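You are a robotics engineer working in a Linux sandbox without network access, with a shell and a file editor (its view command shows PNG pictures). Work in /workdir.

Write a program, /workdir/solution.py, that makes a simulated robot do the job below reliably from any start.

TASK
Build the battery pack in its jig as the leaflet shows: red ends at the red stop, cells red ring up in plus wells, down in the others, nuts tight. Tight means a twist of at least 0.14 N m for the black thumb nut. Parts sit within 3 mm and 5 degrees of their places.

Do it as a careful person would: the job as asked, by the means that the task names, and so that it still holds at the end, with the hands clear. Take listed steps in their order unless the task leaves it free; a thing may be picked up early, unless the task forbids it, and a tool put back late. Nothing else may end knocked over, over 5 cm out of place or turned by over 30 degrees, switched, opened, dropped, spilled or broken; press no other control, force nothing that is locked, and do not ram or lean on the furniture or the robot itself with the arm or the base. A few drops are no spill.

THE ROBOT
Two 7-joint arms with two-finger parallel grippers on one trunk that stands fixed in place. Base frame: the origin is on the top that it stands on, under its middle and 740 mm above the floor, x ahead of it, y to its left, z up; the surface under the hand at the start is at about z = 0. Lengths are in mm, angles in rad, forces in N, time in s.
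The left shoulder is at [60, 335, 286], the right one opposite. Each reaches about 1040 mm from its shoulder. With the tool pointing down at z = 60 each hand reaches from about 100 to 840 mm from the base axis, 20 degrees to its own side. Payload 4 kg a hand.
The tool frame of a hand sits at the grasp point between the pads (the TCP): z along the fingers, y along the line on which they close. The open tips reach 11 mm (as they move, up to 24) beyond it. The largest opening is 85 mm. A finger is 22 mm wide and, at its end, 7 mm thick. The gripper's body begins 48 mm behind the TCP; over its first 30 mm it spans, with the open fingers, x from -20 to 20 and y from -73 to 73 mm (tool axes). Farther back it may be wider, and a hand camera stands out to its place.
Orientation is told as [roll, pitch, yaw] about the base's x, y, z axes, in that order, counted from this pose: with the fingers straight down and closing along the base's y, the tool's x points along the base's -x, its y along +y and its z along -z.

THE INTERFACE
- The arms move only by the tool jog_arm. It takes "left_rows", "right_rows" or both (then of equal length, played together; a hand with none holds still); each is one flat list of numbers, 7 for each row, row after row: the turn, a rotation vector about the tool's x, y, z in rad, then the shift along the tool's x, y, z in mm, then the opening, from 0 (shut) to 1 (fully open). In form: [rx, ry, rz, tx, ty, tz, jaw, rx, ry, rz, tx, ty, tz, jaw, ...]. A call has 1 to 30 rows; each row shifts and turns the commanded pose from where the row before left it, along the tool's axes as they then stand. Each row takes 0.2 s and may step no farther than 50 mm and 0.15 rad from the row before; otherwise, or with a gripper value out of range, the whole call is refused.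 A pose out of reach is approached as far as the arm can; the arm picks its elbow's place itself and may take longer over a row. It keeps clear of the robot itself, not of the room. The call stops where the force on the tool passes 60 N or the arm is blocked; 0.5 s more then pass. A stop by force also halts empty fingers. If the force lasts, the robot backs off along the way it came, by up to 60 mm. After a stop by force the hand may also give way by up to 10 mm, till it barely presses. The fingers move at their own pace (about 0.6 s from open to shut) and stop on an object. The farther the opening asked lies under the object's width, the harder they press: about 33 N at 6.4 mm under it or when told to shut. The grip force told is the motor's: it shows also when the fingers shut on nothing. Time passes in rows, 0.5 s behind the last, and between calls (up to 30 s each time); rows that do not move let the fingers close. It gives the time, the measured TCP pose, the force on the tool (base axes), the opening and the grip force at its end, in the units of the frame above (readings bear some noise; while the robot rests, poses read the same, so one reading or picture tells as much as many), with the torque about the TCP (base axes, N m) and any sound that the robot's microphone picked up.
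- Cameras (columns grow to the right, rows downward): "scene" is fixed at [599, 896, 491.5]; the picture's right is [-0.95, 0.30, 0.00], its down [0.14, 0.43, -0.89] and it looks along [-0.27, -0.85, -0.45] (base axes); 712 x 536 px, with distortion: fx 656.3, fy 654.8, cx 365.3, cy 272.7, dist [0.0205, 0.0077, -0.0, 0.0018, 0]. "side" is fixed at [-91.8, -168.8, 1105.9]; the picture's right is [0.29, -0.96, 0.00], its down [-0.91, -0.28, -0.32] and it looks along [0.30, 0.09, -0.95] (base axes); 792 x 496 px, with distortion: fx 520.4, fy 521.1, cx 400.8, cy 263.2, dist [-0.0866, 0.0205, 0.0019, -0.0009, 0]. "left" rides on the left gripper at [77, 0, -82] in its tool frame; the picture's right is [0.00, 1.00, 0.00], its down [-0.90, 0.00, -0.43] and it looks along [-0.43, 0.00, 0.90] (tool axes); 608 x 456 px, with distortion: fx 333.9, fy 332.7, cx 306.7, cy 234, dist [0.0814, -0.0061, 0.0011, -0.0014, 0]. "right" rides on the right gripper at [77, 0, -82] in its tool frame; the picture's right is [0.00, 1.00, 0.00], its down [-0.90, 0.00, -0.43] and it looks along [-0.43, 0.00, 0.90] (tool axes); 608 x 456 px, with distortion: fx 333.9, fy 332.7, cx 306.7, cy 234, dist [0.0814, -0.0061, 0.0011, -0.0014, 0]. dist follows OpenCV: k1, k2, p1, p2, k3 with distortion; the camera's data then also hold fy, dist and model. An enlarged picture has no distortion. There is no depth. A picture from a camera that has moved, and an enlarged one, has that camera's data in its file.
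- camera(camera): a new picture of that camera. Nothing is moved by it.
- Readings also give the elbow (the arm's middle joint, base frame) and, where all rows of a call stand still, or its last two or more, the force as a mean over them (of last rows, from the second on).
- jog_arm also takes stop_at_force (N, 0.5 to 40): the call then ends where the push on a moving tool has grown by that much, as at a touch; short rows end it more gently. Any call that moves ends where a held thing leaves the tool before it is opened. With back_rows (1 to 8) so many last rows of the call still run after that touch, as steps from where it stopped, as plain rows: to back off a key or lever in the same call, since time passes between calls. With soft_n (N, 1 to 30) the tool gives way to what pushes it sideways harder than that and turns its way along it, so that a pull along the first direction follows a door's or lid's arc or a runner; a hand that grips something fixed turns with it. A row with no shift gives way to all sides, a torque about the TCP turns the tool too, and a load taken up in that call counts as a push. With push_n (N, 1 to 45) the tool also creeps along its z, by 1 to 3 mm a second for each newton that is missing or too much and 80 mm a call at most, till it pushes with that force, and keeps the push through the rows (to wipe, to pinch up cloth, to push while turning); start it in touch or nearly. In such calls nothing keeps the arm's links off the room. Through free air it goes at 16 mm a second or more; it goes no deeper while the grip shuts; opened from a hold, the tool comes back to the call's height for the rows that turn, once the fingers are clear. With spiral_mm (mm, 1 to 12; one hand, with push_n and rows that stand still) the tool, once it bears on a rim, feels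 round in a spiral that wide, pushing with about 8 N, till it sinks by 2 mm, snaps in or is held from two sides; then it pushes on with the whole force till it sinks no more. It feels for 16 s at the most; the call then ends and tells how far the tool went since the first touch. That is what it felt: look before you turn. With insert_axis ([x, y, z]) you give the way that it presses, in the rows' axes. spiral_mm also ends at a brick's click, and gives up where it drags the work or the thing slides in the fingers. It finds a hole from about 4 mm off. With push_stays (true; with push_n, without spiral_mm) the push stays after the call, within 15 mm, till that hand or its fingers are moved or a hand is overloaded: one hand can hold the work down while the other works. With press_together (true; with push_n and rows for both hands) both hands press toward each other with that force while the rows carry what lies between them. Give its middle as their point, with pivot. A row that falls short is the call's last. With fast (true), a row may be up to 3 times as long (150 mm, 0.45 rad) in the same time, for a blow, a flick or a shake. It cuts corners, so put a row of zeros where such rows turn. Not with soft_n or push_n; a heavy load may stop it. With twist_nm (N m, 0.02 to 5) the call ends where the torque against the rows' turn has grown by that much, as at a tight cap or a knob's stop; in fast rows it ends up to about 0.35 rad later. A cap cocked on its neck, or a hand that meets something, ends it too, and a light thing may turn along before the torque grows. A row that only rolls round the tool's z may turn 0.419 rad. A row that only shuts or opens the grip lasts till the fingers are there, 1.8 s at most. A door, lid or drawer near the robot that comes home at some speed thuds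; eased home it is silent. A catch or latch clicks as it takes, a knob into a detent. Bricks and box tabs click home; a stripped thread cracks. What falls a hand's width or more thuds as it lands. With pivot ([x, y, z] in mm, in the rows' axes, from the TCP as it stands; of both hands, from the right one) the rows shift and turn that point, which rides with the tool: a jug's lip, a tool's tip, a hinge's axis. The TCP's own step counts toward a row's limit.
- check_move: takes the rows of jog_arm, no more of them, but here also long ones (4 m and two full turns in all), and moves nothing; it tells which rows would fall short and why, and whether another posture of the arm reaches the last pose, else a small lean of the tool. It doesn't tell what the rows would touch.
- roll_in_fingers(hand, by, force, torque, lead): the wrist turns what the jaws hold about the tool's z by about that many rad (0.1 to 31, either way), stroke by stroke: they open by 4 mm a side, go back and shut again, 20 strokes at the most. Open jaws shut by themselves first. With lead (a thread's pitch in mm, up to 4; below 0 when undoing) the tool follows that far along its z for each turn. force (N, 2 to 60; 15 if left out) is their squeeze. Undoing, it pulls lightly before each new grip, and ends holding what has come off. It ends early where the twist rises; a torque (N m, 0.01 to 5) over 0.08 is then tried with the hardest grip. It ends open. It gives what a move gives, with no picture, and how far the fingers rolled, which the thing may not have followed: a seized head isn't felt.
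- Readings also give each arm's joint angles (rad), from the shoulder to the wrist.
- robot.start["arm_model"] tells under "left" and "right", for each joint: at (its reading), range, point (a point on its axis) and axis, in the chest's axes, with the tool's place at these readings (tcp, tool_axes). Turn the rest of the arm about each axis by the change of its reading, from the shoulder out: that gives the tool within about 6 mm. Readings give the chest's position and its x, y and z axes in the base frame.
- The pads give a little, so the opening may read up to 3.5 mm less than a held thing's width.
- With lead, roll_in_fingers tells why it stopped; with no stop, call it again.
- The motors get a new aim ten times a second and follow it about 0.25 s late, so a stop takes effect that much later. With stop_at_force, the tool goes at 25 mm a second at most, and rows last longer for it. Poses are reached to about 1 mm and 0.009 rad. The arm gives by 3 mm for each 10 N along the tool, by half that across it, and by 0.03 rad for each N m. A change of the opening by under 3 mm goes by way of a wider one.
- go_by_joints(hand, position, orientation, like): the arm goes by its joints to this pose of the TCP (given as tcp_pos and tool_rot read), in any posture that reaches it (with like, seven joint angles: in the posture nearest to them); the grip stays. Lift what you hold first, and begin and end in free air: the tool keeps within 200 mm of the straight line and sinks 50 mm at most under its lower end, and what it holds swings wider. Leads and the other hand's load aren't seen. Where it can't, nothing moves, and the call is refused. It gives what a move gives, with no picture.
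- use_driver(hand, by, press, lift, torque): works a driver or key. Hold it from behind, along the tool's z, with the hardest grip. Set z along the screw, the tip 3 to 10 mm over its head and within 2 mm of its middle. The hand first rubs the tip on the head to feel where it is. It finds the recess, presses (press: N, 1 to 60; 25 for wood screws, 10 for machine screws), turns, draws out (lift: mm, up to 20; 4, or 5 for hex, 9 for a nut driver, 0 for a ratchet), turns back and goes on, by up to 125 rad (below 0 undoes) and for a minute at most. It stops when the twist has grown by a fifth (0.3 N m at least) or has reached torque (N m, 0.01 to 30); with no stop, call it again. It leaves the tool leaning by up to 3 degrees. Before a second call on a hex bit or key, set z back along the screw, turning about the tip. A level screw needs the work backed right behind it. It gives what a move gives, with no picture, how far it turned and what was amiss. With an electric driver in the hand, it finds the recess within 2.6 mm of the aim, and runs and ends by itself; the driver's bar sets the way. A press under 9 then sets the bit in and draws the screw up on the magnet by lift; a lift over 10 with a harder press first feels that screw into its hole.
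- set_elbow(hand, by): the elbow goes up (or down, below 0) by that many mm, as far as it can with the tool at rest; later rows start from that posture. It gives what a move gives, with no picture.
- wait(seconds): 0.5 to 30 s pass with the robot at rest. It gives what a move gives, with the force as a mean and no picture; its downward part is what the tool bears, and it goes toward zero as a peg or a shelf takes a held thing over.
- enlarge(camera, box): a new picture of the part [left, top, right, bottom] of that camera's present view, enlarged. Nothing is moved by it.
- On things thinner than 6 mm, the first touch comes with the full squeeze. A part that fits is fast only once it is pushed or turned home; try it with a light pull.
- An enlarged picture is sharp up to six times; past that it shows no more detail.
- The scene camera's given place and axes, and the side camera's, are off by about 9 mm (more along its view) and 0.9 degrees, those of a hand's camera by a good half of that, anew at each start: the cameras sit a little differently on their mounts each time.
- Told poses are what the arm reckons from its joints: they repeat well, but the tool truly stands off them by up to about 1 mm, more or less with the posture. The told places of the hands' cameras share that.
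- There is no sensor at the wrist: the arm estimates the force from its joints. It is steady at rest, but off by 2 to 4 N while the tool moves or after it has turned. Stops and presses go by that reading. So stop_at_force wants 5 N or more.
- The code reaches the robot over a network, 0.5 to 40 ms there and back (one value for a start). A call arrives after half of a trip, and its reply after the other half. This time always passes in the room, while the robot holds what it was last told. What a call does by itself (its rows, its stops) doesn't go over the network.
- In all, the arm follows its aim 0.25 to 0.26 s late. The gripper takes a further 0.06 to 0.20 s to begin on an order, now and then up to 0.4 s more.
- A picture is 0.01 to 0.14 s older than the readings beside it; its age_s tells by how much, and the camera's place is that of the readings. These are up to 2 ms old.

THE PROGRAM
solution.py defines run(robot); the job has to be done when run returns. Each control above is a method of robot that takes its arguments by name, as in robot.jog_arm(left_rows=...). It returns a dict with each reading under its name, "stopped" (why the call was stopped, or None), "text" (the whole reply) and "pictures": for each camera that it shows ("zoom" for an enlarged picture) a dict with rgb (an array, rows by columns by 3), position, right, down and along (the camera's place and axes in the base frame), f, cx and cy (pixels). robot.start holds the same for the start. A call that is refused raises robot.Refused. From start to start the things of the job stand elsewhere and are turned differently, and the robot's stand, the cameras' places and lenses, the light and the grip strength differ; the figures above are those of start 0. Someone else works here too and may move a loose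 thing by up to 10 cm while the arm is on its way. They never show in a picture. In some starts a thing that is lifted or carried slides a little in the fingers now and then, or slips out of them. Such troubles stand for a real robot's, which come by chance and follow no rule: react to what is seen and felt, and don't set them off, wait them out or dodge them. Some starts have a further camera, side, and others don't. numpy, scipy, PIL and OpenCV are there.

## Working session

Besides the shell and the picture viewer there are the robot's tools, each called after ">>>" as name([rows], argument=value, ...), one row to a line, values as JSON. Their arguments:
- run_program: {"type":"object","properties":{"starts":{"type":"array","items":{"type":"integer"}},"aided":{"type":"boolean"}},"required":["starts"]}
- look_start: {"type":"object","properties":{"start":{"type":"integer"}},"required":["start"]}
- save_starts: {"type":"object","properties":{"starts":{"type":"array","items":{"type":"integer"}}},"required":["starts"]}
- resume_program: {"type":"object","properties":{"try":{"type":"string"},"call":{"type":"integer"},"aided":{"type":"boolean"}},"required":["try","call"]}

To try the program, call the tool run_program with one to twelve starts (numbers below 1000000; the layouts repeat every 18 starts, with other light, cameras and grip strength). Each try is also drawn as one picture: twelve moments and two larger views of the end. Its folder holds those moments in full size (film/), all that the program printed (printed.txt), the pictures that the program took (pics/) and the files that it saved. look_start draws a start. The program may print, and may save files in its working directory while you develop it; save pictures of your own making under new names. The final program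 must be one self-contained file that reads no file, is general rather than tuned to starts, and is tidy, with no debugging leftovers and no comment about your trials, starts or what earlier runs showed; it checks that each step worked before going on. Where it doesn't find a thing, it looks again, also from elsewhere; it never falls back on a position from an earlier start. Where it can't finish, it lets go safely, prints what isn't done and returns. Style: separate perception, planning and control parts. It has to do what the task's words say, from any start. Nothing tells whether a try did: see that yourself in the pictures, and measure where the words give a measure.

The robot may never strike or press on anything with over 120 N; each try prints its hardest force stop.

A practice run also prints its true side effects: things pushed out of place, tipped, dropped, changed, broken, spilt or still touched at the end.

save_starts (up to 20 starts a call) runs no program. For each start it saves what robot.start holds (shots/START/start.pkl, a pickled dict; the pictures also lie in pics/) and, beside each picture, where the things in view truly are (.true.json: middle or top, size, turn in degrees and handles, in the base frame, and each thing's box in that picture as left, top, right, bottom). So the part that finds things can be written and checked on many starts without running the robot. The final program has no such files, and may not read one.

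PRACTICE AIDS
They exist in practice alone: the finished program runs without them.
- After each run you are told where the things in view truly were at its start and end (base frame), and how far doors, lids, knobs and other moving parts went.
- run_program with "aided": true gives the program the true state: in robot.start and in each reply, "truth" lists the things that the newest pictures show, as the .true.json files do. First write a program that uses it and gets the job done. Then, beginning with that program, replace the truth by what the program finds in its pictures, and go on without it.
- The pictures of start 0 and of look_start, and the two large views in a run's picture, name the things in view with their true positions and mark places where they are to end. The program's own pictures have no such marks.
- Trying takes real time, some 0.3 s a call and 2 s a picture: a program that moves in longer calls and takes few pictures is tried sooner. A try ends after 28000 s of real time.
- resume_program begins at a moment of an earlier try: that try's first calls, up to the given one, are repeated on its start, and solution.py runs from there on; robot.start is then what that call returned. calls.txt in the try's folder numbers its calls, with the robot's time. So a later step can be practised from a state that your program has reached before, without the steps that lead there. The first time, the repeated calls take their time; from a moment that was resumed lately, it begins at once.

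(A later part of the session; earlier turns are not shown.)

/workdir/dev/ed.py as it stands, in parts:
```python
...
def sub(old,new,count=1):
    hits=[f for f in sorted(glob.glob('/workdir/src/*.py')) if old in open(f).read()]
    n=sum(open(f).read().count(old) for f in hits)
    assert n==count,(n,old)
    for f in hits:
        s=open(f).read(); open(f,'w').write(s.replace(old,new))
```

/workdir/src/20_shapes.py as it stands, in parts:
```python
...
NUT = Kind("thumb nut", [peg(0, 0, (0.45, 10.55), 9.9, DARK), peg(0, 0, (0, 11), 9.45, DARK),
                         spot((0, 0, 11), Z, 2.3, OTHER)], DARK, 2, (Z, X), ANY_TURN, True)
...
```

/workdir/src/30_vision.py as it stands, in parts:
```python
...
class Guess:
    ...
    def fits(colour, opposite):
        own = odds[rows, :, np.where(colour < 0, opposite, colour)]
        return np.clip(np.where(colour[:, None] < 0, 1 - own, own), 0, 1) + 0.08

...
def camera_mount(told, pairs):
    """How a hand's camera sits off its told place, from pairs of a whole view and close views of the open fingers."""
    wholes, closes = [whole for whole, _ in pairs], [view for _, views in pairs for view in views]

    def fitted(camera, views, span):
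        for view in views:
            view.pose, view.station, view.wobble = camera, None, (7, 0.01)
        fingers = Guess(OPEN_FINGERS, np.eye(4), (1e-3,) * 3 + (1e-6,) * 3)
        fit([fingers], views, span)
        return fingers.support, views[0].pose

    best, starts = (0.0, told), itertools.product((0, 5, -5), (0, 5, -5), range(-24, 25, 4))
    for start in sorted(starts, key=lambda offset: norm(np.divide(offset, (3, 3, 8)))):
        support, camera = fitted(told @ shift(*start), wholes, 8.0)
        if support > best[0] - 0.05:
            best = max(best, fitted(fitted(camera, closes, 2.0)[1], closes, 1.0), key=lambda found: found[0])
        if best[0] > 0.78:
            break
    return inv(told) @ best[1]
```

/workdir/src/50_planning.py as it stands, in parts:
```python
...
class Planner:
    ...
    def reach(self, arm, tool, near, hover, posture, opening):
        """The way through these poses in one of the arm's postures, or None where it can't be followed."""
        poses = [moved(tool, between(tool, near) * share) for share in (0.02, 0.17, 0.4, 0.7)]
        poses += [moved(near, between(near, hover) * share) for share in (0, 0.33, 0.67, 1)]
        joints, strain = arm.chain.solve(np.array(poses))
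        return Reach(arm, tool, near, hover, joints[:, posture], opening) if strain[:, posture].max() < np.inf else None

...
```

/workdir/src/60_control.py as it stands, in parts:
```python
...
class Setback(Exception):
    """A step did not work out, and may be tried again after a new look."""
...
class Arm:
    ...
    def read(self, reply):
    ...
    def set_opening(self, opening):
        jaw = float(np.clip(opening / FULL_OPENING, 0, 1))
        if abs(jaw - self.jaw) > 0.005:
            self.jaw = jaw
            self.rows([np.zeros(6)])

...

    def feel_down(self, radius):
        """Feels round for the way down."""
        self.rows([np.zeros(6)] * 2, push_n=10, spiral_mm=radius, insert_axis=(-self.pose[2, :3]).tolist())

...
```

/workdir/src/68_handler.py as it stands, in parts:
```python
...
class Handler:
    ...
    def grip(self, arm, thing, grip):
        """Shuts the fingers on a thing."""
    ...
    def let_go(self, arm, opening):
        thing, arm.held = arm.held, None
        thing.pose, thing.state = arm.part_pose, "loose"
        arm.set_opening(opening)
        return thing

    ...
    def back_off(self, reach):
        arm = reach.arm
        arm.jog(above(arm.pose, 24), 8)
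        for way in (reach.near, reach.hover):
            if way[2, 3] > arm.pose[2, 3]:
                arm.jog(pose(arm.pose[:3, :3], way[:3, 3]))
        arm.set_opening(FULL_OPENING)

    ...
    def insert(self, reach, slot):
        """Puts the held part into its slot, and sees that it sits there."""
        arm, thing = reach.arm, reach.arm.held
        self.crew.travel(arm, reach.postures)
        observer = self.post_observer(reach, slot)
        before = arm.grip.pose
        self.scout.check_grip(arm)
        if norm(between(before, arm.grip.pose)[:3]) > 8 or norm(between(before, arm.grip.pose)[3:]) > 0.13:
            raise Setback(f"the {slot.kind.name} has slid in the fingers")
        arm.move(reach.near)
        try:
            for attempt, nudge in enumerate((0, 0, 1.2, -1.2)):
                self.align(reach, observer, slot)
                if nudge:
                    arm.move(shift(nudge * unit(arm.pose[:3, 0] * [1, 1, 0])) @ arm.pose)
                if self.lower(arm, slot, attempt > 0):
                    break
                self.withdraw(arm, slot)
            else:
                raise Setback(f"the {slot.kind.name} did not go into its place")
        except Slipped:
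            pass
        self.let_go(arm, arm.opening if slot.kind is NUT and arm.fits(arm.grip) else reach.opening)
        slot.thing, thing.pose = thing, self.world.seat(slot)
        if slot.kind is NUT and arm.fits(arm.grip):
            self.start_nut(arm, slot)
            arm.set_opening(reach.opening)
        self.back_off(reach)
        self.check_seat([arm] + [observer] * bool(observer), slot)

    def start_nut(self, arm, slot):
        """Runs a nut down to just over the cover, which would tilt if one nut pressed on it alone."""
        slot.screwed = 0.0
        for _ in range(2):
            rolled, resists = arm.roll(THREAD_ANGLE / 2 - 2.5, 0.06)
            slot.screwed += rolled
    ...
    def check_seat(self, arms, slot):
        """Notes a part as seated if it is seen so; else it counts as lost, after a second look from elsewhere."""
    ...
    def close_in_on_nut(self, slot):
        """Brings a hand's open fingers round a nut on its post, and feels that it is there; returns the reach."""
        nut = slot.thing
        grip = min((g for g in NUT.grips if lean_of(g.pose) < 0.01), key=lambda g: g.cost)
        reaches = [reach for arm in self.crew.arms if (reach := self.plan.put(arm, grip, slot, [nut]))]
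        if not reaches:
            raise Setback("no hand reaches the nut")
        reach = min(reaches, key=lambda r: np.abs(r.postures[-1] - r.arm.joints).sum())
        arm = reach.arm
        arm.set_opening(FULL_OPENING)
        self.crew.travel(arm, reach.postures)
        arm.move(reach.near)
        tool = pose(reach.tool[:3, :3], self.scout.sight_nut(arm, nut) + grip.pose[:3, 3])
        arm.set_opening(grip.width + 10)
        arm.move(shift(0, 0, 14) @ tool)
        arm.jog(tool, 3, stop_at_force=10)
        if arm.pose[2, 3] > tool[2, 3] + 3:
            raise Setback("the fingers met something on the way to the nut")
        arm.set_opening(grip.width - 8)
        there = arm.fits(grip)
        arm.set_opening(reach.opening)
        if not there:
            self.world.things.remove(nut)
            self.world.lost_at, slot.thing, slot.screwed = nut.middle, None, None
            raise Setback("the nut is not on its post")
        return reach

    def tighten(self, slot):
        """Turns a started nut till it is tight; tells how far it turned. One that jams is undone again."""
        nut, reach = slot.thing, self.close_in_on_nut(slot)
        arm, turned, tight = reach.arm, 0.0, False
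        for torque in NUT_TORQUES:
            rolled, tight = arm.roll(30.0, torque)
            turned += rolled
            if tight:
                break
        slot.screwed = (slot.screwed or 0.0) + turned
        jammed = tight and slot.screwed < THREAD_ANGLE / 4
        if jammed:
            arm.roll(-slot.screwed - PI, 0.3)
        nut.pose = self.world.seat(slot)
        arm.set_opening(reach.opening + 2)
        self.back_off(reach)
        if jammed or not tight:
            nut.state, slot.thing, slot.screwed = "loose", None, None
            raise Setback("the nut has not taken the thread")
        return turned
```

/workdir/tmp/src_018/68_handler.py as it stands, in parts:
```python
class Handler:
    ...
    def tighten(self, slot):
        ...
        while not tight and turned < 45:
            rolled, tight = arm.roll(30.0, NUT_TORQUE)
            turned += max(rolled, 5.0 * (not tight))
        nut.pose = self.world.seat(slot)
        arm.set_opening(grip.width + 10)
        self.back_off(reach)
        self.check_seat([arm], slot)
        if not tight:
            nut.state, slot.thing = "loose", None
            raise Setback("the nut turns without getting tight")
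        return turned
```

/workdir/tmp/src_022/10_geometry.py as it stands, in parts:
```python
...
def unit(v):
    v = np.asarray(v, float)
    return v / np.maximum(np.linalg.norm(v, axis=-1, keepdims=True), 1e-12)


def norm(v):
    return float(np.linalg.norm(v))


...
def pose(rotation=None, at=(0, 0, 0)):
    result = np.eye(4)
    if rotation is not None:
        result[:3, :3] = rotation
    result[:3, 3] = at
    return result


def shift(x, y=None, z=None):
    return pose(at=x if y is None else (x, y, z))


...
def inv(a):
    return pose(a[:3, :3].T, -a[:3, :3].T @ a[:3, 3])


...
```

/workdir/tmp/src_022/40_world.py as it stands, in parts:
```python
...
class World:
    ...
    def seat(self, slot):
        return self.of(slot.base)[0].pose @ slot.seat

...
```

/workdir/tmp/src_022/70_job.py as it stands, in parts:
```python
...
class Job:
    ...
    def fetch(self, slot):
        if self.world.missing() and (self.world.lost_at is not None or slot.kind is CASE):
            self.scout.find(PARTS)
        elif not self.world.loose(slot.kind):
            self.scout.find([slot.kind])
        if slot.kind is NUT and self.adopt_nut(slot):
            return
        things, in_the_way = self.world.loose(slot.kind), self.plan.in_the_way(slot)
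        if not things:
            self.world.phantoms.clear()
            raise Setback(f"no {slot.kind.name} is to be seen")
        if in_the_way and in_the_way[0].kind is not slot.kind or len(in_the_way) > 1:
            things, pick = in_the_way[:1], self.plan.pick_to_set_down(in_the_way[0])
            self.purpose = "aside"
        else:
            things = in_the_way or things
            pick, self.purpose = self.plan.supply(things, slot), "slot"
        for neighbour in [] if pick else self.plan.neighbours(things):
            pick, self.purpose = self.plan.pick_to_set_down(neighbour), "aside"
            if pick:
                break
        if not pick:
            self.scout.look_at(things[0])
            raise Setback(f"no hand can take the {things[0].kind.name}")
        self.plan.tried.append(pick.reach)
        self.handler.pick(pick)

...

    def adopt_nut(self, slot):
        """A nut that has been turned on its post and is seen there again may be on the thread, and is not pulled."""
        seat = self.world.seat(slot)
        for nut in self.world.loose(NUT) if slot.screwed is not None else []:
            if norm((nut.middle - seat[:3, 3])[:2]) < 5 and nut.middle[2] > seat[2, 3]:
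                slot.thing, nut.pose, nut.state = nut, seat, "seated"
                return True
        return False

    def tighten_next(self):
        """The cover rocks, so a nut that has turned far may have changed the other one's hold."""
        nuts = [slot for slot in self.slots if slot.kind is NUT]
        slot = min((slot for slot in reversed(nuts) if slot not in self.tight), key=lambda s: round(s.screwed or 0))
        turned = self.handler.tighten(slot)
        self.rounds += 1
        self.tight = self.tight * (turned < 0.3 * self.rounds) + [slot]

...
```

```bash
cd /workdir && sed -n '/^def camera_mount/,$p' tmp/src_022/30_vision.py; cat dev/ed.py; grep -n "FINGER\|^CAMERA\|THREAD\|NUT" src/20_shapes.py src/10_geometry.py src/50_planning.py
```

```text
def camera_mount(pairs):
    """How a hand's camera sits off its told place, from pairs of a whole view and close views of the open fingers."""
    wholes, closes = [whole for whole, _ in pairs], [view for _, views in pairs for view in views]
    best = 0.0, np.eye(4)
    for start, coarse in itertools.product((0, 4, -4), (True, False)):
        camera = shift(0, 0, start) @ CAMERA if coarse else shift(0, 0, start or 2) @ CAMERA @ best[1]
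        for views, span in ((wholes, 10.0), (closes, 2.0))[not coarse:]:
            for view in views:
                view.pose, view.station, view.wobble = camera, None, (7, 0.01)
            fingers = Guess(OPEN_FINGERS, np.eye(4), (1e-3,) * 3 + (1e-6,) * 3)
            fit([fingers], views, span)
            camera = views[0].pose
        best = max(best, (fingers.support, inv(CAMERA) @ camera), key=lambda found: found[0])
    return best
import glob
def sub(old,new,count=1):
    hits=[f for f in sorted(glob.glob('/workdir/src/*.py')) if old in open(f).read()]
    n=sum(open(f).read().count(old) for f in hits)
    assert n==count,(n,old)
    for f in hits:
        s=open(f).read(); open(f,'w').write(s.replace(old,new))
src/20_shapes.py:6:CAMERA = shift(77, 0, -82) @ turn(Y, -0.4447) @ turn(Z, PI / 2)
src/20_shapes.py:7:CAMERA_FOCAL, CAMERA_SIZE = 334.0, np.array([608, 456])
src/20_shapes.py:23:OPEN_FINGERS = Shape(solid for spin in (0, PI) for solid in
src/20_shapes.py:60:CAMERA_MAST = [peg(0, 0, (0, 100), 48, GREY), box((-115, 78), 30, (88, 135), DARK), peg(0, 0, (100, 1100), 22, DARK)]
src/20_shapes.py:137:THREAD_PITCH, THREAD_LENGTH = 0.7, 3.9                # a nut first sits this far over its seat
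src/20_shapes.py:138:THREAD_ANGLE = 2 * PI * THREAD_LENGTH / THREAD_PITCH
src/20_shapes.py:139:NUT_TORQUES = (0.2, 0.2, 0.2, 0.2, 0.18, 0.16)        # N m, asked in turn, as the pads may slip; 0.14 is tight
src/20_shapes.py:193:NUT = Kind("thumb nut", [peg(0, 0, (0.45, 10.55), 9.9, DARK), peg(0, 0, (0, 11), 9.45, DARK),
src/20_shapes.py:195:NUT.pinched(Z, Y, 20, (2.5, 5)).pinched(X, Y, 20, (2.5, 5))
src/20_shapes.py:209:PARTS = (CASE, COVER, FRAME, BOARD, CELL, LINK, NUT)
src/20_shapes.py:211:SEARCH_ORDER = (LEAFLET, BIN) + PLATES + (CASE, COVER, FRAME, BOARD, SPOOL, CELL, LINK, NUT)
src/20_shapes.py:232:        return math.hypot(x, y) < 2.3 and -2.5 < z < 2.2 + THREAD_LENGTH * (self.kind is NUT) and turned < 0.085
src/20_shapes.py:245:            + [Slot(f"the nut at the {end} end", NUT, shift(x, 0, 101.2), 7.5)
src/50_planning.py:351:        if lean_of(tools[0]) > (0.12 if kind is NUT else 0.62):
src/50_planning.py:356:        if kind is NUT:
src/50_planning.py:424:            if excess < (0.3 if kind in (LINK, NUT) else 0):
src/50_planning.py:546:        ways = [self.pick_to_put] + [self.pick_to_hand_over] * (slot.kind not in (LINK, NUT)) + [self.pick_to_set_down]
```

```bash
cd /workdir && cat src/20_shapes.py
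```

```text
# =============================================================================
# What the robot and the things of the job look like
# =============================================================================

DOWN = np.diag([-1.0, 1.0, -1.0])                     # the tool's axes when it points down
CAMERA = shift(77, 0, -82) @ turn(Y, -0.4447) @ turn(Z, PI / 2)
CAMERA_FOCAL, CAMERA_SIZE = 334.0, np.array([608, 456])
FULL_OPENING = 85.2


def tip_reach(opening):
    """How far the finger tips stand beyond the TCP."""
    return math.sqrt(57.5 ** 2 - (opening / 2 - 5.7) ** 2) - 33.3


def finger_pad():
    """The visible end of a finger; its origin lies on the gripping face, at the tip."""
    return [box(11.19, (0, 1.43), (-37.8, -3.7), DARK), box(11.19, (1.43, 6.5), (-37.8, -3.7), GREY),
            box(8, (0, 1.43), (-3.7, 0), DARK), box(8, (1.43, 6.5), (-3.7, 0), GREY),
            box(7.16, (6.5, 13.5), (-37.8, -8), DARK), box(7.16, (1.4, 6.5), (-38.8, -37.8), DARK)]


OPEN_FINGERS = Shape(solid for spin in (0, PI) for solid in
                     placed(turn(Z, spin) @ shift(0, 42.98, 10.74) @ turn(X, 0.0028), finger_pad()))


def hand_parts(opening):
    """The hand in the tool frame: groups of solids, each with the room that it wants around it."""
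    def bar(a, b, half_width):
        a, b = np.r_[0, a], np.r_[0, b]
        along = unit(b - a)
        frame = pose(np.c_[X, np.cross(along, X), along], (a + b) / 2)
        return Solid(frame, (half_width, 6.3, norm(b - a) / 2 + 5), False, DARK)

    half, tip = opening / 2, tip_reach(opening)
    pivot = np.array([half + 7.5, tip - 44.5])
    knuckle = pivot + (18, -6.5)
    swung = 0.699 - math.atan2(pivot[0] - 13.2, pivot[1] + 77.8) - 0.119
    driver = np.array([30.6 + 31.7 * math.cos(swung), -83.8 + 31.7 * math.sin(swung)])
    pad = [box(11.2, (half, half + 6.6), (tip - 38, tip), DARK),
           box(7.2, (half + 6.6, half + 13.6), (tip - 38, tip - 6.5), DARK)]
    linkage = [bar(pivot, knuckle, 15), bar((13.2, -77.8), pivot, 18), bar(knuckle, driver, 14)]
    body = [box(15, 24, (-70, -48), DARK), box(16, 42, (-102, -68), DARK), peg(0, 0, (-200, -101), 38, DARK),
            box((66, 99), 14, (-116, -85), DARK), box((38, 70), 7, (-128, -106), DARK),
            box((30, 80), 47, (-166, -142), WHITE), box((-55, -30), 15, (-120, -83), DARK)]
    return [(pad + placed(turn(Z, PI), pad), 0.0), (linkage + placed(turn(Z, PI), linkage), 2.5), (body, 7.0)]


def hand_solids(opening):
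    return [solid for solids, _ in hand_parts(opening) for solid in solids]


@functools.lru_cache(maxsize=None)
def hand_probes(opening):
    """Points on the hand, each with the room that it wants around it."""
    groups = [(Shape(solids).skin(7.6 + 1.6 * room), room) for solids, room in hand_parts(opening)]
    return np.vstack([points for points, _ in groups]), np.concatenate([np.full(len(p), r) for p, r in groups])


CAMERA_MAST = [peg(0, 0, (0, 100), 48, GREY), box((-115, 78), 30, (88, 135), DARK), peg(0, 0, (100, 1100), 22, DARK)]


@dataclass(eq=False)
class Grip:
    """The tool's pose in a part's frame, and the part's width between the pads."""
    pose: np.ndarray
    width: float
    cost: float = 0.0


@dataclass(eq=False)
class Kind:
    """A sort of thing. It is spotted by its key colour, may rest with any of ups pointing up,
    and looks the same under each of twins. Its origin is the middle of its underside."""
    name: str
    solids: list
    key: int
    count: int = 1
    ups: tuple = (Z,)
    twins: tuple = (np.eye(4),)
    round: bool = False
    grips: list = field(default_factory=list)

    def __post_init__(self):
        self.shape = Shape(self.solids)
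        self.size = float(np.ptp(self.shape.skin(12), axis=0).max())
        self.skin = self.shape.skin(max(4.0, self.size / 18))
        self.surface = surface = self.shape.surface(max(3.4, self.size / 22))
        self.middle = np.average(surface.points, axis=0, weights=surface.areas)
        self.face = surface.areas.sum() / 4
        keyed = surface.areas * (surface.colours == self.key)
        self.key_area, self.key_middle = keyed.sum(), np.average(surface.points, axis=0, weights=keyed)

    def alike(self, a, b, within, angle):
        """Whether two poses look about the same."""
        if norm(carry(a, self.middle) - carry(b, self.middle)) > within:
            return False
        if self.round:
            return a[:3, 2] @ b[:3, 2] > math.cos(angle)
        return min(norm(between(a @ twin, b)[3:]) for twin in self.twins) < angle

    def unspun(self, where):
        """The same pose; for a round thing that does not stand, with its y level and its x upward."""
        if not self.round or abs(where[2, 2]) > 0.9998:
            return where
        return where @ turn(Z, math.atan2(where[2, 1], where[2, 0]))

    def resting(self, up):
        """The pose in which it lies on z = 0 with that side up and its middle over the origin."""
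        turned = pose(swing(up, Z)) @ shift(-self.middle)
        return shift(0, 0, -carry(turned, self.skin)[:, 2].min()) @ turned

    def squared(self, grip):
        """The nearest tool pose to a grip's in which both pads lie flat on the thing."""
        closing = unit(grip.pose[:3, 1] * [1, 1, 0]) if self.round else np.round(grip.pose[:3, 1])
        off = (grip.pose[:3, 3] - Z * grip.width / 2) @ closing
        return pose(swing(grip.pose[:3, 1], closing) @ grip.pose[:3, :3], grip.pose[:3, 3] - off * closing)

    def pinched(self, up, closing, width, levels, offsets=(0,), cost=0.0):
        """Adds grips for when it rests with that side up: the tips end at levels over its
        underside, at offsets along it, with the tool upright or leaning."""
        foot = carry(inv(self.resting(up)), np.zeros(3))
        foot += closing * ((Z * width / 2 - foot) @ closing)
        for (rank, level), offset, lean, side in itertools.product(
                enumerate(levels), offsets, np.radians(np.arange(-45, 46, 15)), (1, -1)):
            z = rotation_of(closing * lean) @ -up
            x = np.cross(side * closing, z)
            tip = foot + offset * np.cross(up, closing) + up * (level + 6 * abs(math.sin(lean)))
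            tip += 5 * np.sign(round(x @ up, 3)) * x
            self.grips.append(Grip(pose(np.c_[x, side * closing, z], tip - z * tip_reach(width)), width,
                                   cost + 0.5 * rank + abs(offset) / 50 + 1.5 * abs(lean)))
        return self


JIG_FLOOR = 8.0
POST_X, WELL_X, POCKET_X = 84.0, [62.5 - 25 * k for k in range(6)], [50.0, 0.0, -50.0]
THREAD_PITCH, THREAD_LENGTH = 0.7, 3.9                # a nut first sits this far over its seat
THREAD_ANGLE = 2 * PI * THREAD_LENGTH / THREAD_PITCH
NUT_TORQUES = (0.2, 0.2, 0.2, 0.2, 0.18, 0.16)        # N m, asked in turn, as the pads may slip; 0.14 is tight
HALF_TURN = (np.eye(4), turn(Z, PI))
ANY_TURN = tuple(turn(Z, k * PI / 6) for k in range(12))
ANY_SIDE = (Z, -Z, Y, -Y)
ALONG = (0, -24, 24, -50, 50)


def post_holes(z, radius):
    return [spot((side * POST_X, 0, z), Z, radius, OTHER) for side in (1, -1)]


def end_stop(colour):
    return [box((94, 107), 23.2, (8, 24), colour), box((76.5, 94), (17, 23.2), (8, 24), colour),
            box((76.5, 94), (-23.2, -17), (8, 24), colour)]


def post(x):
    return [peg(x, 0, (36, 59.6), 3.6), peg(x, 0, (59.5, 92), 2.0), peg(x, 0, (92, 107), 2.1, WHITE)]


JIG = Kind("jig", [box(128, 42, (0, 8), GREY)] + end_stop(RED) + placed(turn(Z, PI), end_stop(WHITE)), RED)

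CASE = Kind("cell case", [box((-93, 76), 16, (0, 36), DARK), box((76, 93), 16, (0, 4), DARK),
                          box((76, 93), 16, (4, 36), RED)] + post(POST_X) + post(-POST_X)
            + [spot((x, 0, 36), Z, 10.75, OTHER) for x in WELL_X]
            + [spot((x, 16 * side, 23.5), side * Y, 8.1, WHITE if k % 2 else RED)
               for k, x in enumerate(WELL_X) for side in (1, -1)], RED, ups=(Z, Y, -Y))
CASE.pinched(Z, Y, 32, (17, 23), ALONG).pinched(Y, Z, 36, (12,), ALONG).pinched(-Y, Z, 36, (12,), ALONG)

CELL = Kind("cell", [peg(0, 0, (0, 56), 10.5, MINT), peg(0, 0, (56, 70), 10.5, RED),
                     peg(0, 0, (70, 70.5), 3.9, WHITE), spot((0, 0, 0), -Z, 8.0, OTHER)],
            RED, 6, (Z, X, -Z), ANY_TURN, True)
CELL.pinched(Z, Y, 21, (46, 53)).pinched(-Z, Y, 21, (46, 53)).pinched(X, Y, 21, (2.5, 6), (-19, 19, 0))

FRAME = Kind("cell frame", [box(93, 16, (0, 19.4), WHITE)] + post_holes(19.4, 2.45)
             + [patch((x - 20.5, x + 20.5), 7.5, 19.4, OTHER) for x in POCKET_X]
             + [spot((x, 0, 0), -Z, 10.8, OTHER) for x in WELL_X], WHITE, 1, (Z, -Z, Y), HALF_TURN)
FRAME.pinched(Z, Y, 32, (4, 9), ALONG).pinched(-Z, Y, 32, (4,), ALONG).pinched(Y, Z, 19.4, (14,), ALONG)

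LINK = Kind("cell link", [box(20, 7, (0, 1.8), COPPER), box(17, 6, (1.8, 13.8), ORANGE)],
            ORANGE, 3, (Z, Y, -Z), HALF_TURN)
LINK.pinched(Z, Y, 12, (6.8,)).pinched(Z, X, 34, (6.8,), cost=1.0)
LINK.pinched(Y, X, 40, (1.5, 4)).pinched(-Z, X, 40, (1.5, 4)).pinched(-Z, Y, 14, (3,), cost=1.0)

BOARD = Kind("balance board", [box(93, 16, (0, 1.8), GREEN), peg(POST_X, 0, (1.8, 9), 7.45, RED),
                               peg(-POST_X, 0, (1.8, 9), 7.45, DARK), patch((66, 76), 11.2, 1.8, RED),
                               box(11, (-14.4, -6), (1.8, 7.5), WHITE)] + post_holes(9, 2.35), GREEN, ups=(Z, -Z))
BOARD.pinched(Z, Y, 32, (-5, -2.5, 0.3), ALONG).pinched(-Z, Y, 32, (2,), ALONG)

COVER = Kind("pack cover", [box(93, 19.5, (17, 20), BLUE), box(93, (17, 19.5), (0, 17), BLUE),
                            box(93, (-19.5, -17), (0, 17), BLUE), patch(50, 13, 20, WHITE)] + post_holes(20, 2.5),
             BLUE, 1, (Z, -Z, Y), HALF_TURN)
COVER.pinched(Z, Y, 39, (6, 10), ALONG).pinched(-Z, Y, 39, (2,), ALONG).pinched(Y, Z, 20, (20,), ALONG)

NUT = Kind("thumb nut", [peg(0, 0, (0.45, 10.55), 9.9, DARK), peg(0, 0, (0, 11), 9.45, DARK),
                         spot((0, 0, 11), Z, 2.3, OTHER)], DARK, 2, (Z, X), ANY_TURN, True)
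NUT.pinched(Z, Y, 20, (2.5, 5)).pinched(X, Y, 20, (2.5, 5))

LEAFLET = Kind("leaflet", placed(shift(0, -96, 2) @ turn(X, 1.05), [box(210, (0, 303), (-3, 0), WHITE)])
               + [box(205, (-90, 96), (0, 3), WHITE)]
               + placed(shift(0, 78, 0) @ turn(X, 1.95), [box(130, (0, 190), (0, 50), WHITE)]), WHITE)
CELL_HOLDER = Kind("cell holder", [box(140, 105, (0, 6), GREY)]
                   + [solid for x in (35, 105) for y in (-70, 0, 70)
                      for solid in (peg(x, y, (6, 22), 16, GREY), spot((x, y, 22), Z, 11.3, DARK))], GREY)
PARTS_HOLDER = Kind("parts holder", [box(145, 110, (0, 6), GREY)], GREY, twins=HALF_TURN)
BOARD_REST = Kind("board rest", [box((x - 6, x + 6), 14, (6, 18), GREY) for x in (-54, 54)], GREY)
BIN = Kind("bin", [box(78, 56, (0, 70), ORANGE)], ORANGE)
SPOOL = Kind("wire reel", [peg(0, 0, (0, 3), 35, DARK), peg(0, 0, (3, 47), 28, BLUE),
                           peg(0, 0, (47, 50), 35, DARK)], BLUE, round=True)

PARTS = (CASE, COVER, FRAME, BOARD, CELL, LINK, NUT)
TALL, PLATES = (LEAFLET, BIN, SPOOL), (CELL_HOLDER, PARTS_HOLDER, JIG)
SEARCH_ORDER = (LEAFLET, BIN) + PLATES + (CASE, COVER, FRAME, BOARD, SPOOL, CELL, LINK, NUT)
PACK = box(93, 19.5, (8, 122))                        # the room that the finished pack takes in the jig
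HOLLOWS = {COVER: [box(93, 19.5, (0, 20))], BOARD: [box(93, 16, (-8, 0))]}    # under thin plates, and shut to fingers


@dataclass(eq=False)
class Slot:
    """A place in the pack: the seat in its base's frame, and the height over it at which the part first may touch."""
    name: str
    kind: Kind
    seat: np.ndarray
    entry: float
    base: Kind = CASE
    thing: "Thing" = None
    screwed: float = None            # how far a nut has been turned on this post; None while none may be on the thread

    def holds(self, offset):
        """Whether a part that lies so far off the seat sits in it."""
        turned = arc(offset[2, 2]) if self.kind.round else min(
            norm(vector_of(offset @ twin)) for twin in self.kind.twins)
        x, y, z = carry(offset, self.kind.middle) - self.kind.middle
        return math.hypot(x, y) < 2.3 and -2.5 < z < 2.2 + THREAD_LENGTH * (self.kind is NUT) and turned < 0.085


def leaflet_steps():
    """The pack's places in the leaflet's order. The red ends lie toward +x."""
    return ([Slot("the case in the jig", CASE, shift(0, 0, JIG_FLOOR), 16, JIG)]
            + [Slot(f"a cell, ring up, in well {k + 1}", CELL, shift(WELL_X[k], 0, 4), 32) for k in (0, 2, 4)]
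            + [Slot(f"a cell, ring down, in well {k + 1}", CELL, shift(WELL_X[k], 0, 74.5) @ turn(X, PI), 32)
               for k in (1, 3, 5)]
            + [Slot("the frame", FRAME, shift(0, 0, 59.6), 48)]
            + [Slot(f"link {k + 1}", LINK, shift(x, 0, 74.5), 6) for k, x in enumerate(POCKET_X)]
            + [Slot("the balance board", BOARD, shift(0, 0, 88.3), 19.7),
               Slot("the cover", COVER, shift(0, 0, 81.5), 14.7)]
            + [Slot(f"the nut at the {end} end", NUT, shift(x, 0, 101.2), 7.5)
               for end, x in (("red", POST_X), ("white", -POST_X))])
```

```bash
cd /workdir && cat > tmp/e1.py <<'P'
exec(open('/workdir/dev/ed.py').read())
sub('''    best, starts = (0.0, told), itertools.product((0, 5, -5), (0, 5, -5), range(-24, 25, 4))
    for start in sorted(starts, key=lambda offset: norm(np.divide(offset, (3, 3, 8)))):
        support, camera = fitted(told @ shift(*start), wholes, 8.0)
        if support > best[0] - 0.05:
            best = max(best, fitted(fitted(camera, closes, 2.0)[1], closes, 1.0), key=lambda found: found[0])
        if best[0] > 0.78:
            break
    return inv(told) @ best[1]
''','''    def bettered(best, camera):
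        return max(best, fitted(fitted(camera, closes, 2.0)[1], closes, 1.0), key=lambda found: found[0])

    best, aside = (0.0, told), (0, 5, -5, 10, -10)
    starts = sorted(itertools.product(aside, aside, range(-28, 29, 4)), key=lambda s: norm(np.divide(s, (3, 3, 8))))
    for start in starts[:160]:
        support, camera = fitted(told @ shift(*start), wholes, 8.0)
        if support > best[0] - 0.05:
            best = bettered(best, camera)
        if best[0] > 0.78:
            break
    for step in (2, -2, 4, -4, 1, -1):
        best = bettered(best, shift(step * unit(best[1][:3, 3])) @ best[1])
    return inv(told) @ best[1]
''')
P
python3 tmp/e1.py; export OMP_NUM_THREADS=1; (timeout 570 python3 tmp/r7.py 0 1 > tmp/r7a.txt &  timeout 570 python3 tmp/r7.py 1 1 > tmp/r7b.txt; wait); cat tmp/r7a.txt tmp/r7b.txt
```

```text
015_start0l    3 [-3.8 -3.9 -4.9  4.   7.3 -0.9] sup 0.84 n1 7s | n1 0.0/0.0
015_start2l    3 [4.  2.8 0.6 1.4 1.  3.8] sup 0.81 n1 7s | n12 0.0/0.0
016_start19l   3 [-3.1 -1.7 -2.8 -0.1  1.9  8.1] sup 0.91 n1 6s | n36 0.0/0.0
016_start24l   3 [ 4.  -5.6 -3.  -0.1  7.   7.2] sup 0.92 n1 6s | n1 0.0/0.0
017_start27l   3 [  3.4   1.3  -0.1   2.3 -11.2   1.1] sup 0.86 n1 5s | n2 0.0/0.0
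017_start34l   3 [-0.7 -2.8  2.5 -7.4  6.1  1.6] sup 0.91 n1 5s | n1 0.0/0.0
018_start21l   3 [ 1.6  1.5 -7.  -7.3 -7.9 -8. ] sup 0.84 n1 5s | n3 0.0/0.0
018_start22l   3 [ 1.2 -1.  -9.2 -8.8 -4.   4.9] sup 0.87 n2 6s | n10 0.0/0.0
021_start23l   3 [ -0.4  -0.3   1.6 -10.8  -1.    4.5] sup 0.81 n1 5s | n38 0.0/0.0
021_start25l   3 [ 5.4 -2.5  5.3 -0.8  3.   9.5] sup 0.92 n1 7s | n5 0.0/0.0
022_start26l   3 [ -3.3  -2.7  -8.9 -13.2   4.8  -3. ] sup 0.83 n1 8s | n29 0.0/0.0
022_start28l   3 [ 1.2  3.7 -0.5  0.7  1.8 -5. ] sup 0.82 n1 7s | n38 0.0/0.0
022_start29l   3 [ -4.2  -4.9 -14.3 -10.5  -7.3   1.2] sup 0.81 n6 14s | n7 0.0/0.0
s0l            3 [-3.8 -3.9 -4.8  3.9  7.4 -0.9] sup 0.83 n1 5s | n2 0.0/0.0
s10l           3 [ 3.4  1.1  0.2 -2.2  7.9  1.2] sup 0.79 n1 5s | n11 0.0/0.0
s11l           3 [-0.5 -1.6  6.4  2.5  3.8  4.9] sup 0.91 n1 4s | n1 0.0/0.0
s12l           3 [ 1.4 -5.6 -0.1  2.4  6.1 -6.6] sup 0.93 n1 4s | n1 0.0/0.0
s13l           3 [ -0.7   1.1 -13.1  -5.5  -5.    4.7] sup 0.82 n2 5s | n3 0.0/0.0
s14l           3 [ 0.1 -0.2 -2.2 -4.  -5.8  6.7] sup 0.84 n1 5s | n18 0.0/0.0
s15l           3 [ 3.2 -1.2  6.6 -4.7  7.2 -1.6] sup 0.89 n1 5s | n7 0.0/0.0
s16l           3 [ 0.1 -4.2  8.7 -9.8 -0.6 -0.7] sup 0.92 n3 5s | n1 0.0/0.0
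s17l           3 [  1.1   3.5 -11.2  -3.    4.1   4.4] sup 0.79 n2 6s | n11 0.0/0.0
s1l            3 [-4.   4.   1.1  3.9 18.3  1.4] sup 0.80 n1 5s | n1 0.0/0.0
s2l            3 [4.  2.8 0.8 1.2 1.2 3.7] sup 0.80 n1 5s | n47 0.0/0.0
s3l            3 [-3.3  0.8  1.9 -4.2  1.7 -3.8] sup 0.83 n1 6s | n6 0.0/0.0
s4l            3 [ 0.1  0.4  0.2 -2.2 -3.2  6.2] sup 0.83 n1 7s | n2 0.0/0.0
s5l            3 [-2.6 -6.9 -0.6 -6.6 -0.9 -5.8] sup 0.87 n1 6s | n2 0.0/0.0
s6l            3 [ 3.7  5.7 -2.1 -7.2  1.7 -2.3] sup 0.83 n2 5s | n7 0.0/0.0
s7l            3 [-0.4  1.4 -0.6 -2.8 -6.3  5.8] sup 0.82 n1 5s | n25 0.0/0.0
s8l            3 [-1.8 -1.2 -6.4 -1.4 -2.4  0.2] sup 0.82 n1 5s | n4 0.0/0.0
s9l            3 [-7.  -2.9 -2.3  4.8  3.6 -2.5] sup 0.84 n9 9s | n3 0.0/0.0
015_start0r    3 [-1.9  2.2 -2.5  4.3 -8.3  3.5] sup 0.86 n1 8s | n1 0.0/0.0
015_start2r    3 [-0.9  2.7 -3.7 -1.2  7.1  3.7] sup 0.87 n1 8s | n1 0.0/0.0
016_start19r   3 [ -3.   -3.2   5.2 -13.3   5.2   5.5] sup 0.91 n1 7s | n1 0.0/0.0
016_start24r   3 [-1.9  1.7  5.8  0.6 -9.6  7.6] sup 0.93 n1 7s | n1 0.0/0.0
017_start27r   3 [-2.5  0.4  1.3  3.8  2.3  1.7] sup 0.85 n1 6s | n147 0.0/0.0
017_start34r   3 [-0.9 -0.1 -9.6  5.4 11.2  1.3] sup 0.82 n1 6s | n96 0.0/0.0
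018_start21r   3 [ -1.   -1.4 -10.1  -6.3   4.1   6.7] sup 0.82 n2 9s | n9 0.0/0.0
018_start22r   3 [ 0.1  3.8  4.1 -2.7  8.5 -0.3] sup 0.83 n1 8s | n1 0.0/0.0
021_start23r   3 [-0.7 -3.1  0.9 -8.6  1.5  1. ] sup 0.86 n1 8s | n1 0.0/0.0
021_start25r   3 [-2.   0.5 -4.8 -0.8  3.8  5.4] sup 0.87 n1 8s | n5 0.0/0.0
022_start26r   3 [-0.   1.4  7.  -5.2 -3.9  0.9] sup 0.86 n1 5s | n4 0.0/0.0
022_start28r   3 [ 4.3 -0.3  9.6 -0.1  3.   6.9] sup 0.90 n3 6s | n4 0.0/0.0
022_start29r   3 [ -0.2  -0.9  -6.  -12.6   8.5   4.4] sup 0.85 n1 5s | n1 0.0/0.1
s0r            3 [-1.9  2.2 -2.5  4.3 -8.3  3.4] sup 0.86 n1 5s | n3 0.0/0.0
s10r           3 [ 2.7 -6.3 -1.3  2.  11.2 -0.7] sup 0.89 n1 4s | n1 0.0/0.0
s11r           3 [-0.2  1.2 -3.1 -6.2 -1.2 -1.5] sup 0.81 n1 5s | n1 0.0/0.0
s12r           3 [ -7.3   3.7  -2.8 -10.6  -0.3  -5.6] sup 0.84 n8 9s | n6 0.0/0.0
s13r           3 [-5.1 -2.2 -3.3 -7.3  7.1 -3.2] sup 0.90 n1 5s | n1 0.0/0.0
s14r           3 [-1.5  0.5  6.7 -9.7  0.   2.6] sup 0.93 n1 4s | n10 0.0/0.0
s15r           3 [  0.9  -4.1  -7.    0.1   3.2 -11.2] sup 0.89 n1 5s | n1 0.0/0.1
s16r           3 [ -5.2  -4.7  -4.7  -5.4   4.4 -11.7] sup 0.83 n1 7s | n160 48.3/28.6 BAD [  8.229  -8.233 -26.635   0.007   0.03   -0.012] 0.43
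s17r           3 [-0.4  0.2 -5.8 -3.7  2.5 -2.2] sup 0.88 n2 8s | n12 0.0/0.0
s1r            3 [-3.   2.1 -0.3 -7.2 -6.9 -7.2] sup 0.85 n1 5s | n1 0.0/0.0
s2r            3 [-0.9  2.7 -3.9 -1.3  7.   3.8] sup 0.87 n1 5s | n1 0.0/0.0
s3r            3 [-1.6 -0.5  7.3 -0.2  4.8  2.9] sup 0.94 n1 4s | n1 0.0/0.0
s4r            3 [-1.2 -0.5 -0.9  4.3  8.7  3.4] sup 0.88 n1 5s | n1 2.5/0.2 BAD [  4.5    -3.188 -11.406  -0.011  -0.005   0.019] 0.79
s5r            3 [ 0.9 -2.6 -2.4  1.9 -1.2  1.2] sup 0.88 n1 5s | n28 0.0/0.0
s6r            3 [ 0.7  1.5  6.3 -2.  -0.8 -1.7] sup 0.86 n1 5s | n1 0.0/0.0
s7r            3 [ 2.9  0.7  2.4 -1.2  2.6 -1.9] sup 0.84 n1 5s | n1 0.0/0.0
s8r            3 [-3.1 -0.3  6.6 -9.7  0.2  0.3] sup 0.87 n1 5s | n26 0.0/0.0
```

```bash
cd /workdir && cat > tmp/e2.py <<'P'
exec(open('/workdir/dev/ed.py').read())
sub('''    for step in (2, -2, 4, -4, 1, -1):
        best = bettered(best, shift(step * unit(best[1][:3, 3])) @ best[1])
''','''    for step, way in itertools.product((2, -2, 4, -4), (Z, unit(told[:3, 3]))):
        best = bettered(best, shift(step * way) @ best[1])
''')
sub('''        self.let_go(arm, arm.opening if slot.kind is NUT and arm.fits(arm.grip) else reach.opening)
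        slot.thing, thing.pose = thing, self.world.seat(slot)
        if slot.kind is NUT and arm.fits(arm.grip):
            self.start_nut(arm, slot)
            arm.set_opening(reach.opening)
        self.back_off(reach)
        self.check_seat([arm] + [observer] * bool(observer), slot)

    def start_nut(self, arm, slot):
        """Runs a nut down to just over the cover, which would tilt if one nut pressed on it alone."""
        slot.screwed = 0.0
        for _ in range(2):
''','''        on_thread = slot.kind is NUT and arm.fits(arm.grip)
        self.let_go(arm, arm.opening if on_thread else reach.opening)
        slot.thing, slot.screwed, thing.pose = thing, 0.0, self.world.seat(slot)
        if on_thread:
            self.start_nut(arm, slot)
            on_thread = arm.feels(arm.grip, reach.opening)
        self.back_off(reach)
        if not on_thread:
            self.check_seat([arm] + [observer] * bool(observer), slot)

    def start_nut(self, arm, slot):
        """Runs a nut down to just over the cover, which would tilt if one nut pressed on it alone."""
        slot.thing.state = "seated"
        for _ in range(2):
''')
sub('''        if arm.pose[2, 3] > tool[2, 3] + 3:
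            raise Setback("the fingers met something on the way to the nut")
        arm.set_opening(grip.width - 8)
        there = arm.fits(grip)
        arm.set_opening(reach.opening)
        if not there:
            self.world.things.remove(nut)
            self.world.lost_at, slot.thing, slot.screwed = nut.middle, None, None
            raise Setback("the nut is not on its post")
        return reach
''','''        if arm.pose[2, 3] > tool[2, 3] + 3:
            self.back_off(reach)
            self.check_seat([arm], slot)
            raise Setback("the fingers met something on the way to the nut")
        if not arm.feels(grip, reach.opening):
            self.world.things.remove(nut)
            self.world.lost_at, slot.thing = nut.middle, None
            raise Setback("the nut is not on its post")
        return reach
''')
sub('''        slot.screwed = (slot.screwed or 0.0) + turned
''','''        slot.screwed += turned
''')
sub('''            nut.state, slot.thing, slot.screwed = "loose", None, None
''','''            nut.state, slot.thing = "loose", None
''')
sub('''    screwed: float = None            # how far a nut has been turned on this post; None while none may be on the thread
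''','''    screwed: float = 0.0             # how far a nut has been turned on this post
''')
sub('''        if slot.kind is NUT and self.adopt_nut(slot):
            return
''','')
s=open('/workdir/src/70_job.py').read()
a=s.index('    def adopt_nut'); b=s.index('    def tighten_next')
open('/workdir/src/70_job.py','w').write(s[:a]+s[b:])
sub('round(s.screwed or 0)','round(s.screwed)')
sub('''    def feel_down(self, radius):''','''    def feels(self, grip, opening):
        """Whether the fingers shut on something as wide as that grip wants; they then go to that opening."""
        self.set_opening(grip.width - 8)
        there = self.fits(grip)
        self.set_opening(opening)
        return there

    def feel_down(self, radius):''')
P
python3 tmp/e2.py; grep -n screwed src/*; grep -h "SETBACK" runs/0{18,21,22,17,16,15}*/log.txt | cut -c14- | cut -d'|' -f1 | sort | uniq -c | sort -rn; cat dev/all_dry.sh
```

```text
src/20_shapes.py:225:    screwed: float = 0.0             # how far a nut has been turned on this post
src/68_handler.py:200:        slot.thing, slot.screwed, thing.pose = thing, 0.0, self.world.seat(slot)
src/68_handler.py:213:            slot.screwed += rolled
src/68_handler.py:216:        slot.thing.pose = shift(0, 0, THREAD_LENGTH * (1 - slot.screwed / THREAD_ANGLE)) @ slot.thing.pose
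src/68_handler.py:275:        slot.screwed += turned
src/68_handler.py:276:        jammed = tight and slot.screwed < THREAD_ANGLE / 4
src/68_handler.py:278:            arm.roll(-slot.screwed - PI, 0.3)
src/70_job.py:92:        slot = min((slot for slot in reversed(nuts) if slot not in self.tight), key=lambda s: round(s.screwed))
     22 SETBACK the thumb nut is not seen clearly over its place 
      5 SETBACK the thumb nut lies otherwise than it seemed 
      5 SETBACK the right arm was stopped on its way 
      4 SETBACK the cell link is not where it was 
      3 SETBACK the thumb nut is not where it was 
      3 SETBACK the right arm was stopped in row 9 (right hand): the force on the tool changed by as much as was asked (hand on the other arm); the commanded pose now lies on the row's line, as far along as the tool got 
      3 SETBACK the cell link has to be taken in another way 
      2 SETBACK the thumb nut has slid in the fingers 
      2 SETBACK the pack cover is not where it was 
      2 SETBACK the cell is not where it was 
      2 SETBACK the cell has slid in the fingers 
      2 SETBACK the cell frame lies otherwise than it seemed 
      2 SETBACK the cell case is not seen clearly over its place 
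      2 SETBACK the balance board is not where it was 
      2 SETBACK no hand can take the cell link 
      1 SETBACK the thumb nut slipped from the right hand 
      1 SETBACK the thumb nut has to be taken in another way 
      1 SETBACK the thumb nut has moved 
      1 SETBACK the right arm was stopped in row 10 (right hand): the force on the tool changed by as much as was asked (hand on the other arm); the commanded pose now lies on the row's line, as far along as the tool got 
      1 SETBACK the right arm fell short 
      1 SETBACK the fingers met something on the way to the balance board 
      1 SETBACK the fingers did not shut on the thumb nut 
      1 SETBACK the fingers did not shut on the cell link 
      1 SETBACK the fingers did not shut on the balance board 
      1 SETBACK the cell slipped from the right hand 
      1 SETBACK the cell slipped from the left hand 
      1 SETBACK the cell link lies otherwise than it seemed 
      1 SETBACK the cell case slipped from the right hand 
      1 SETBACK the cell case lies otherwise than it seemed 
      1 SETBACK the cell case is not where it was 
      1 SETBACK the cell case has slid in the fingers 
      1 SETBACK the balance board has to be taken in another way 
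      1 SETBACK no hand can take the thumb nut 
export OMP_NUM_THREADS=1; cd /workdir; (timeout 550 python3 dev/dry.py 0 1 2 3 4 5 6 7 8 > tmp/y1.txt 2>&1 & timeout 550 python3 dev/dry.py 9 10 11 12 13 14 15 16 17 > tmp/y2.txt 2>&1; wait); cat tmp/y1.txt tmp/y2.txt | uniq -c | cut -c6-420
```

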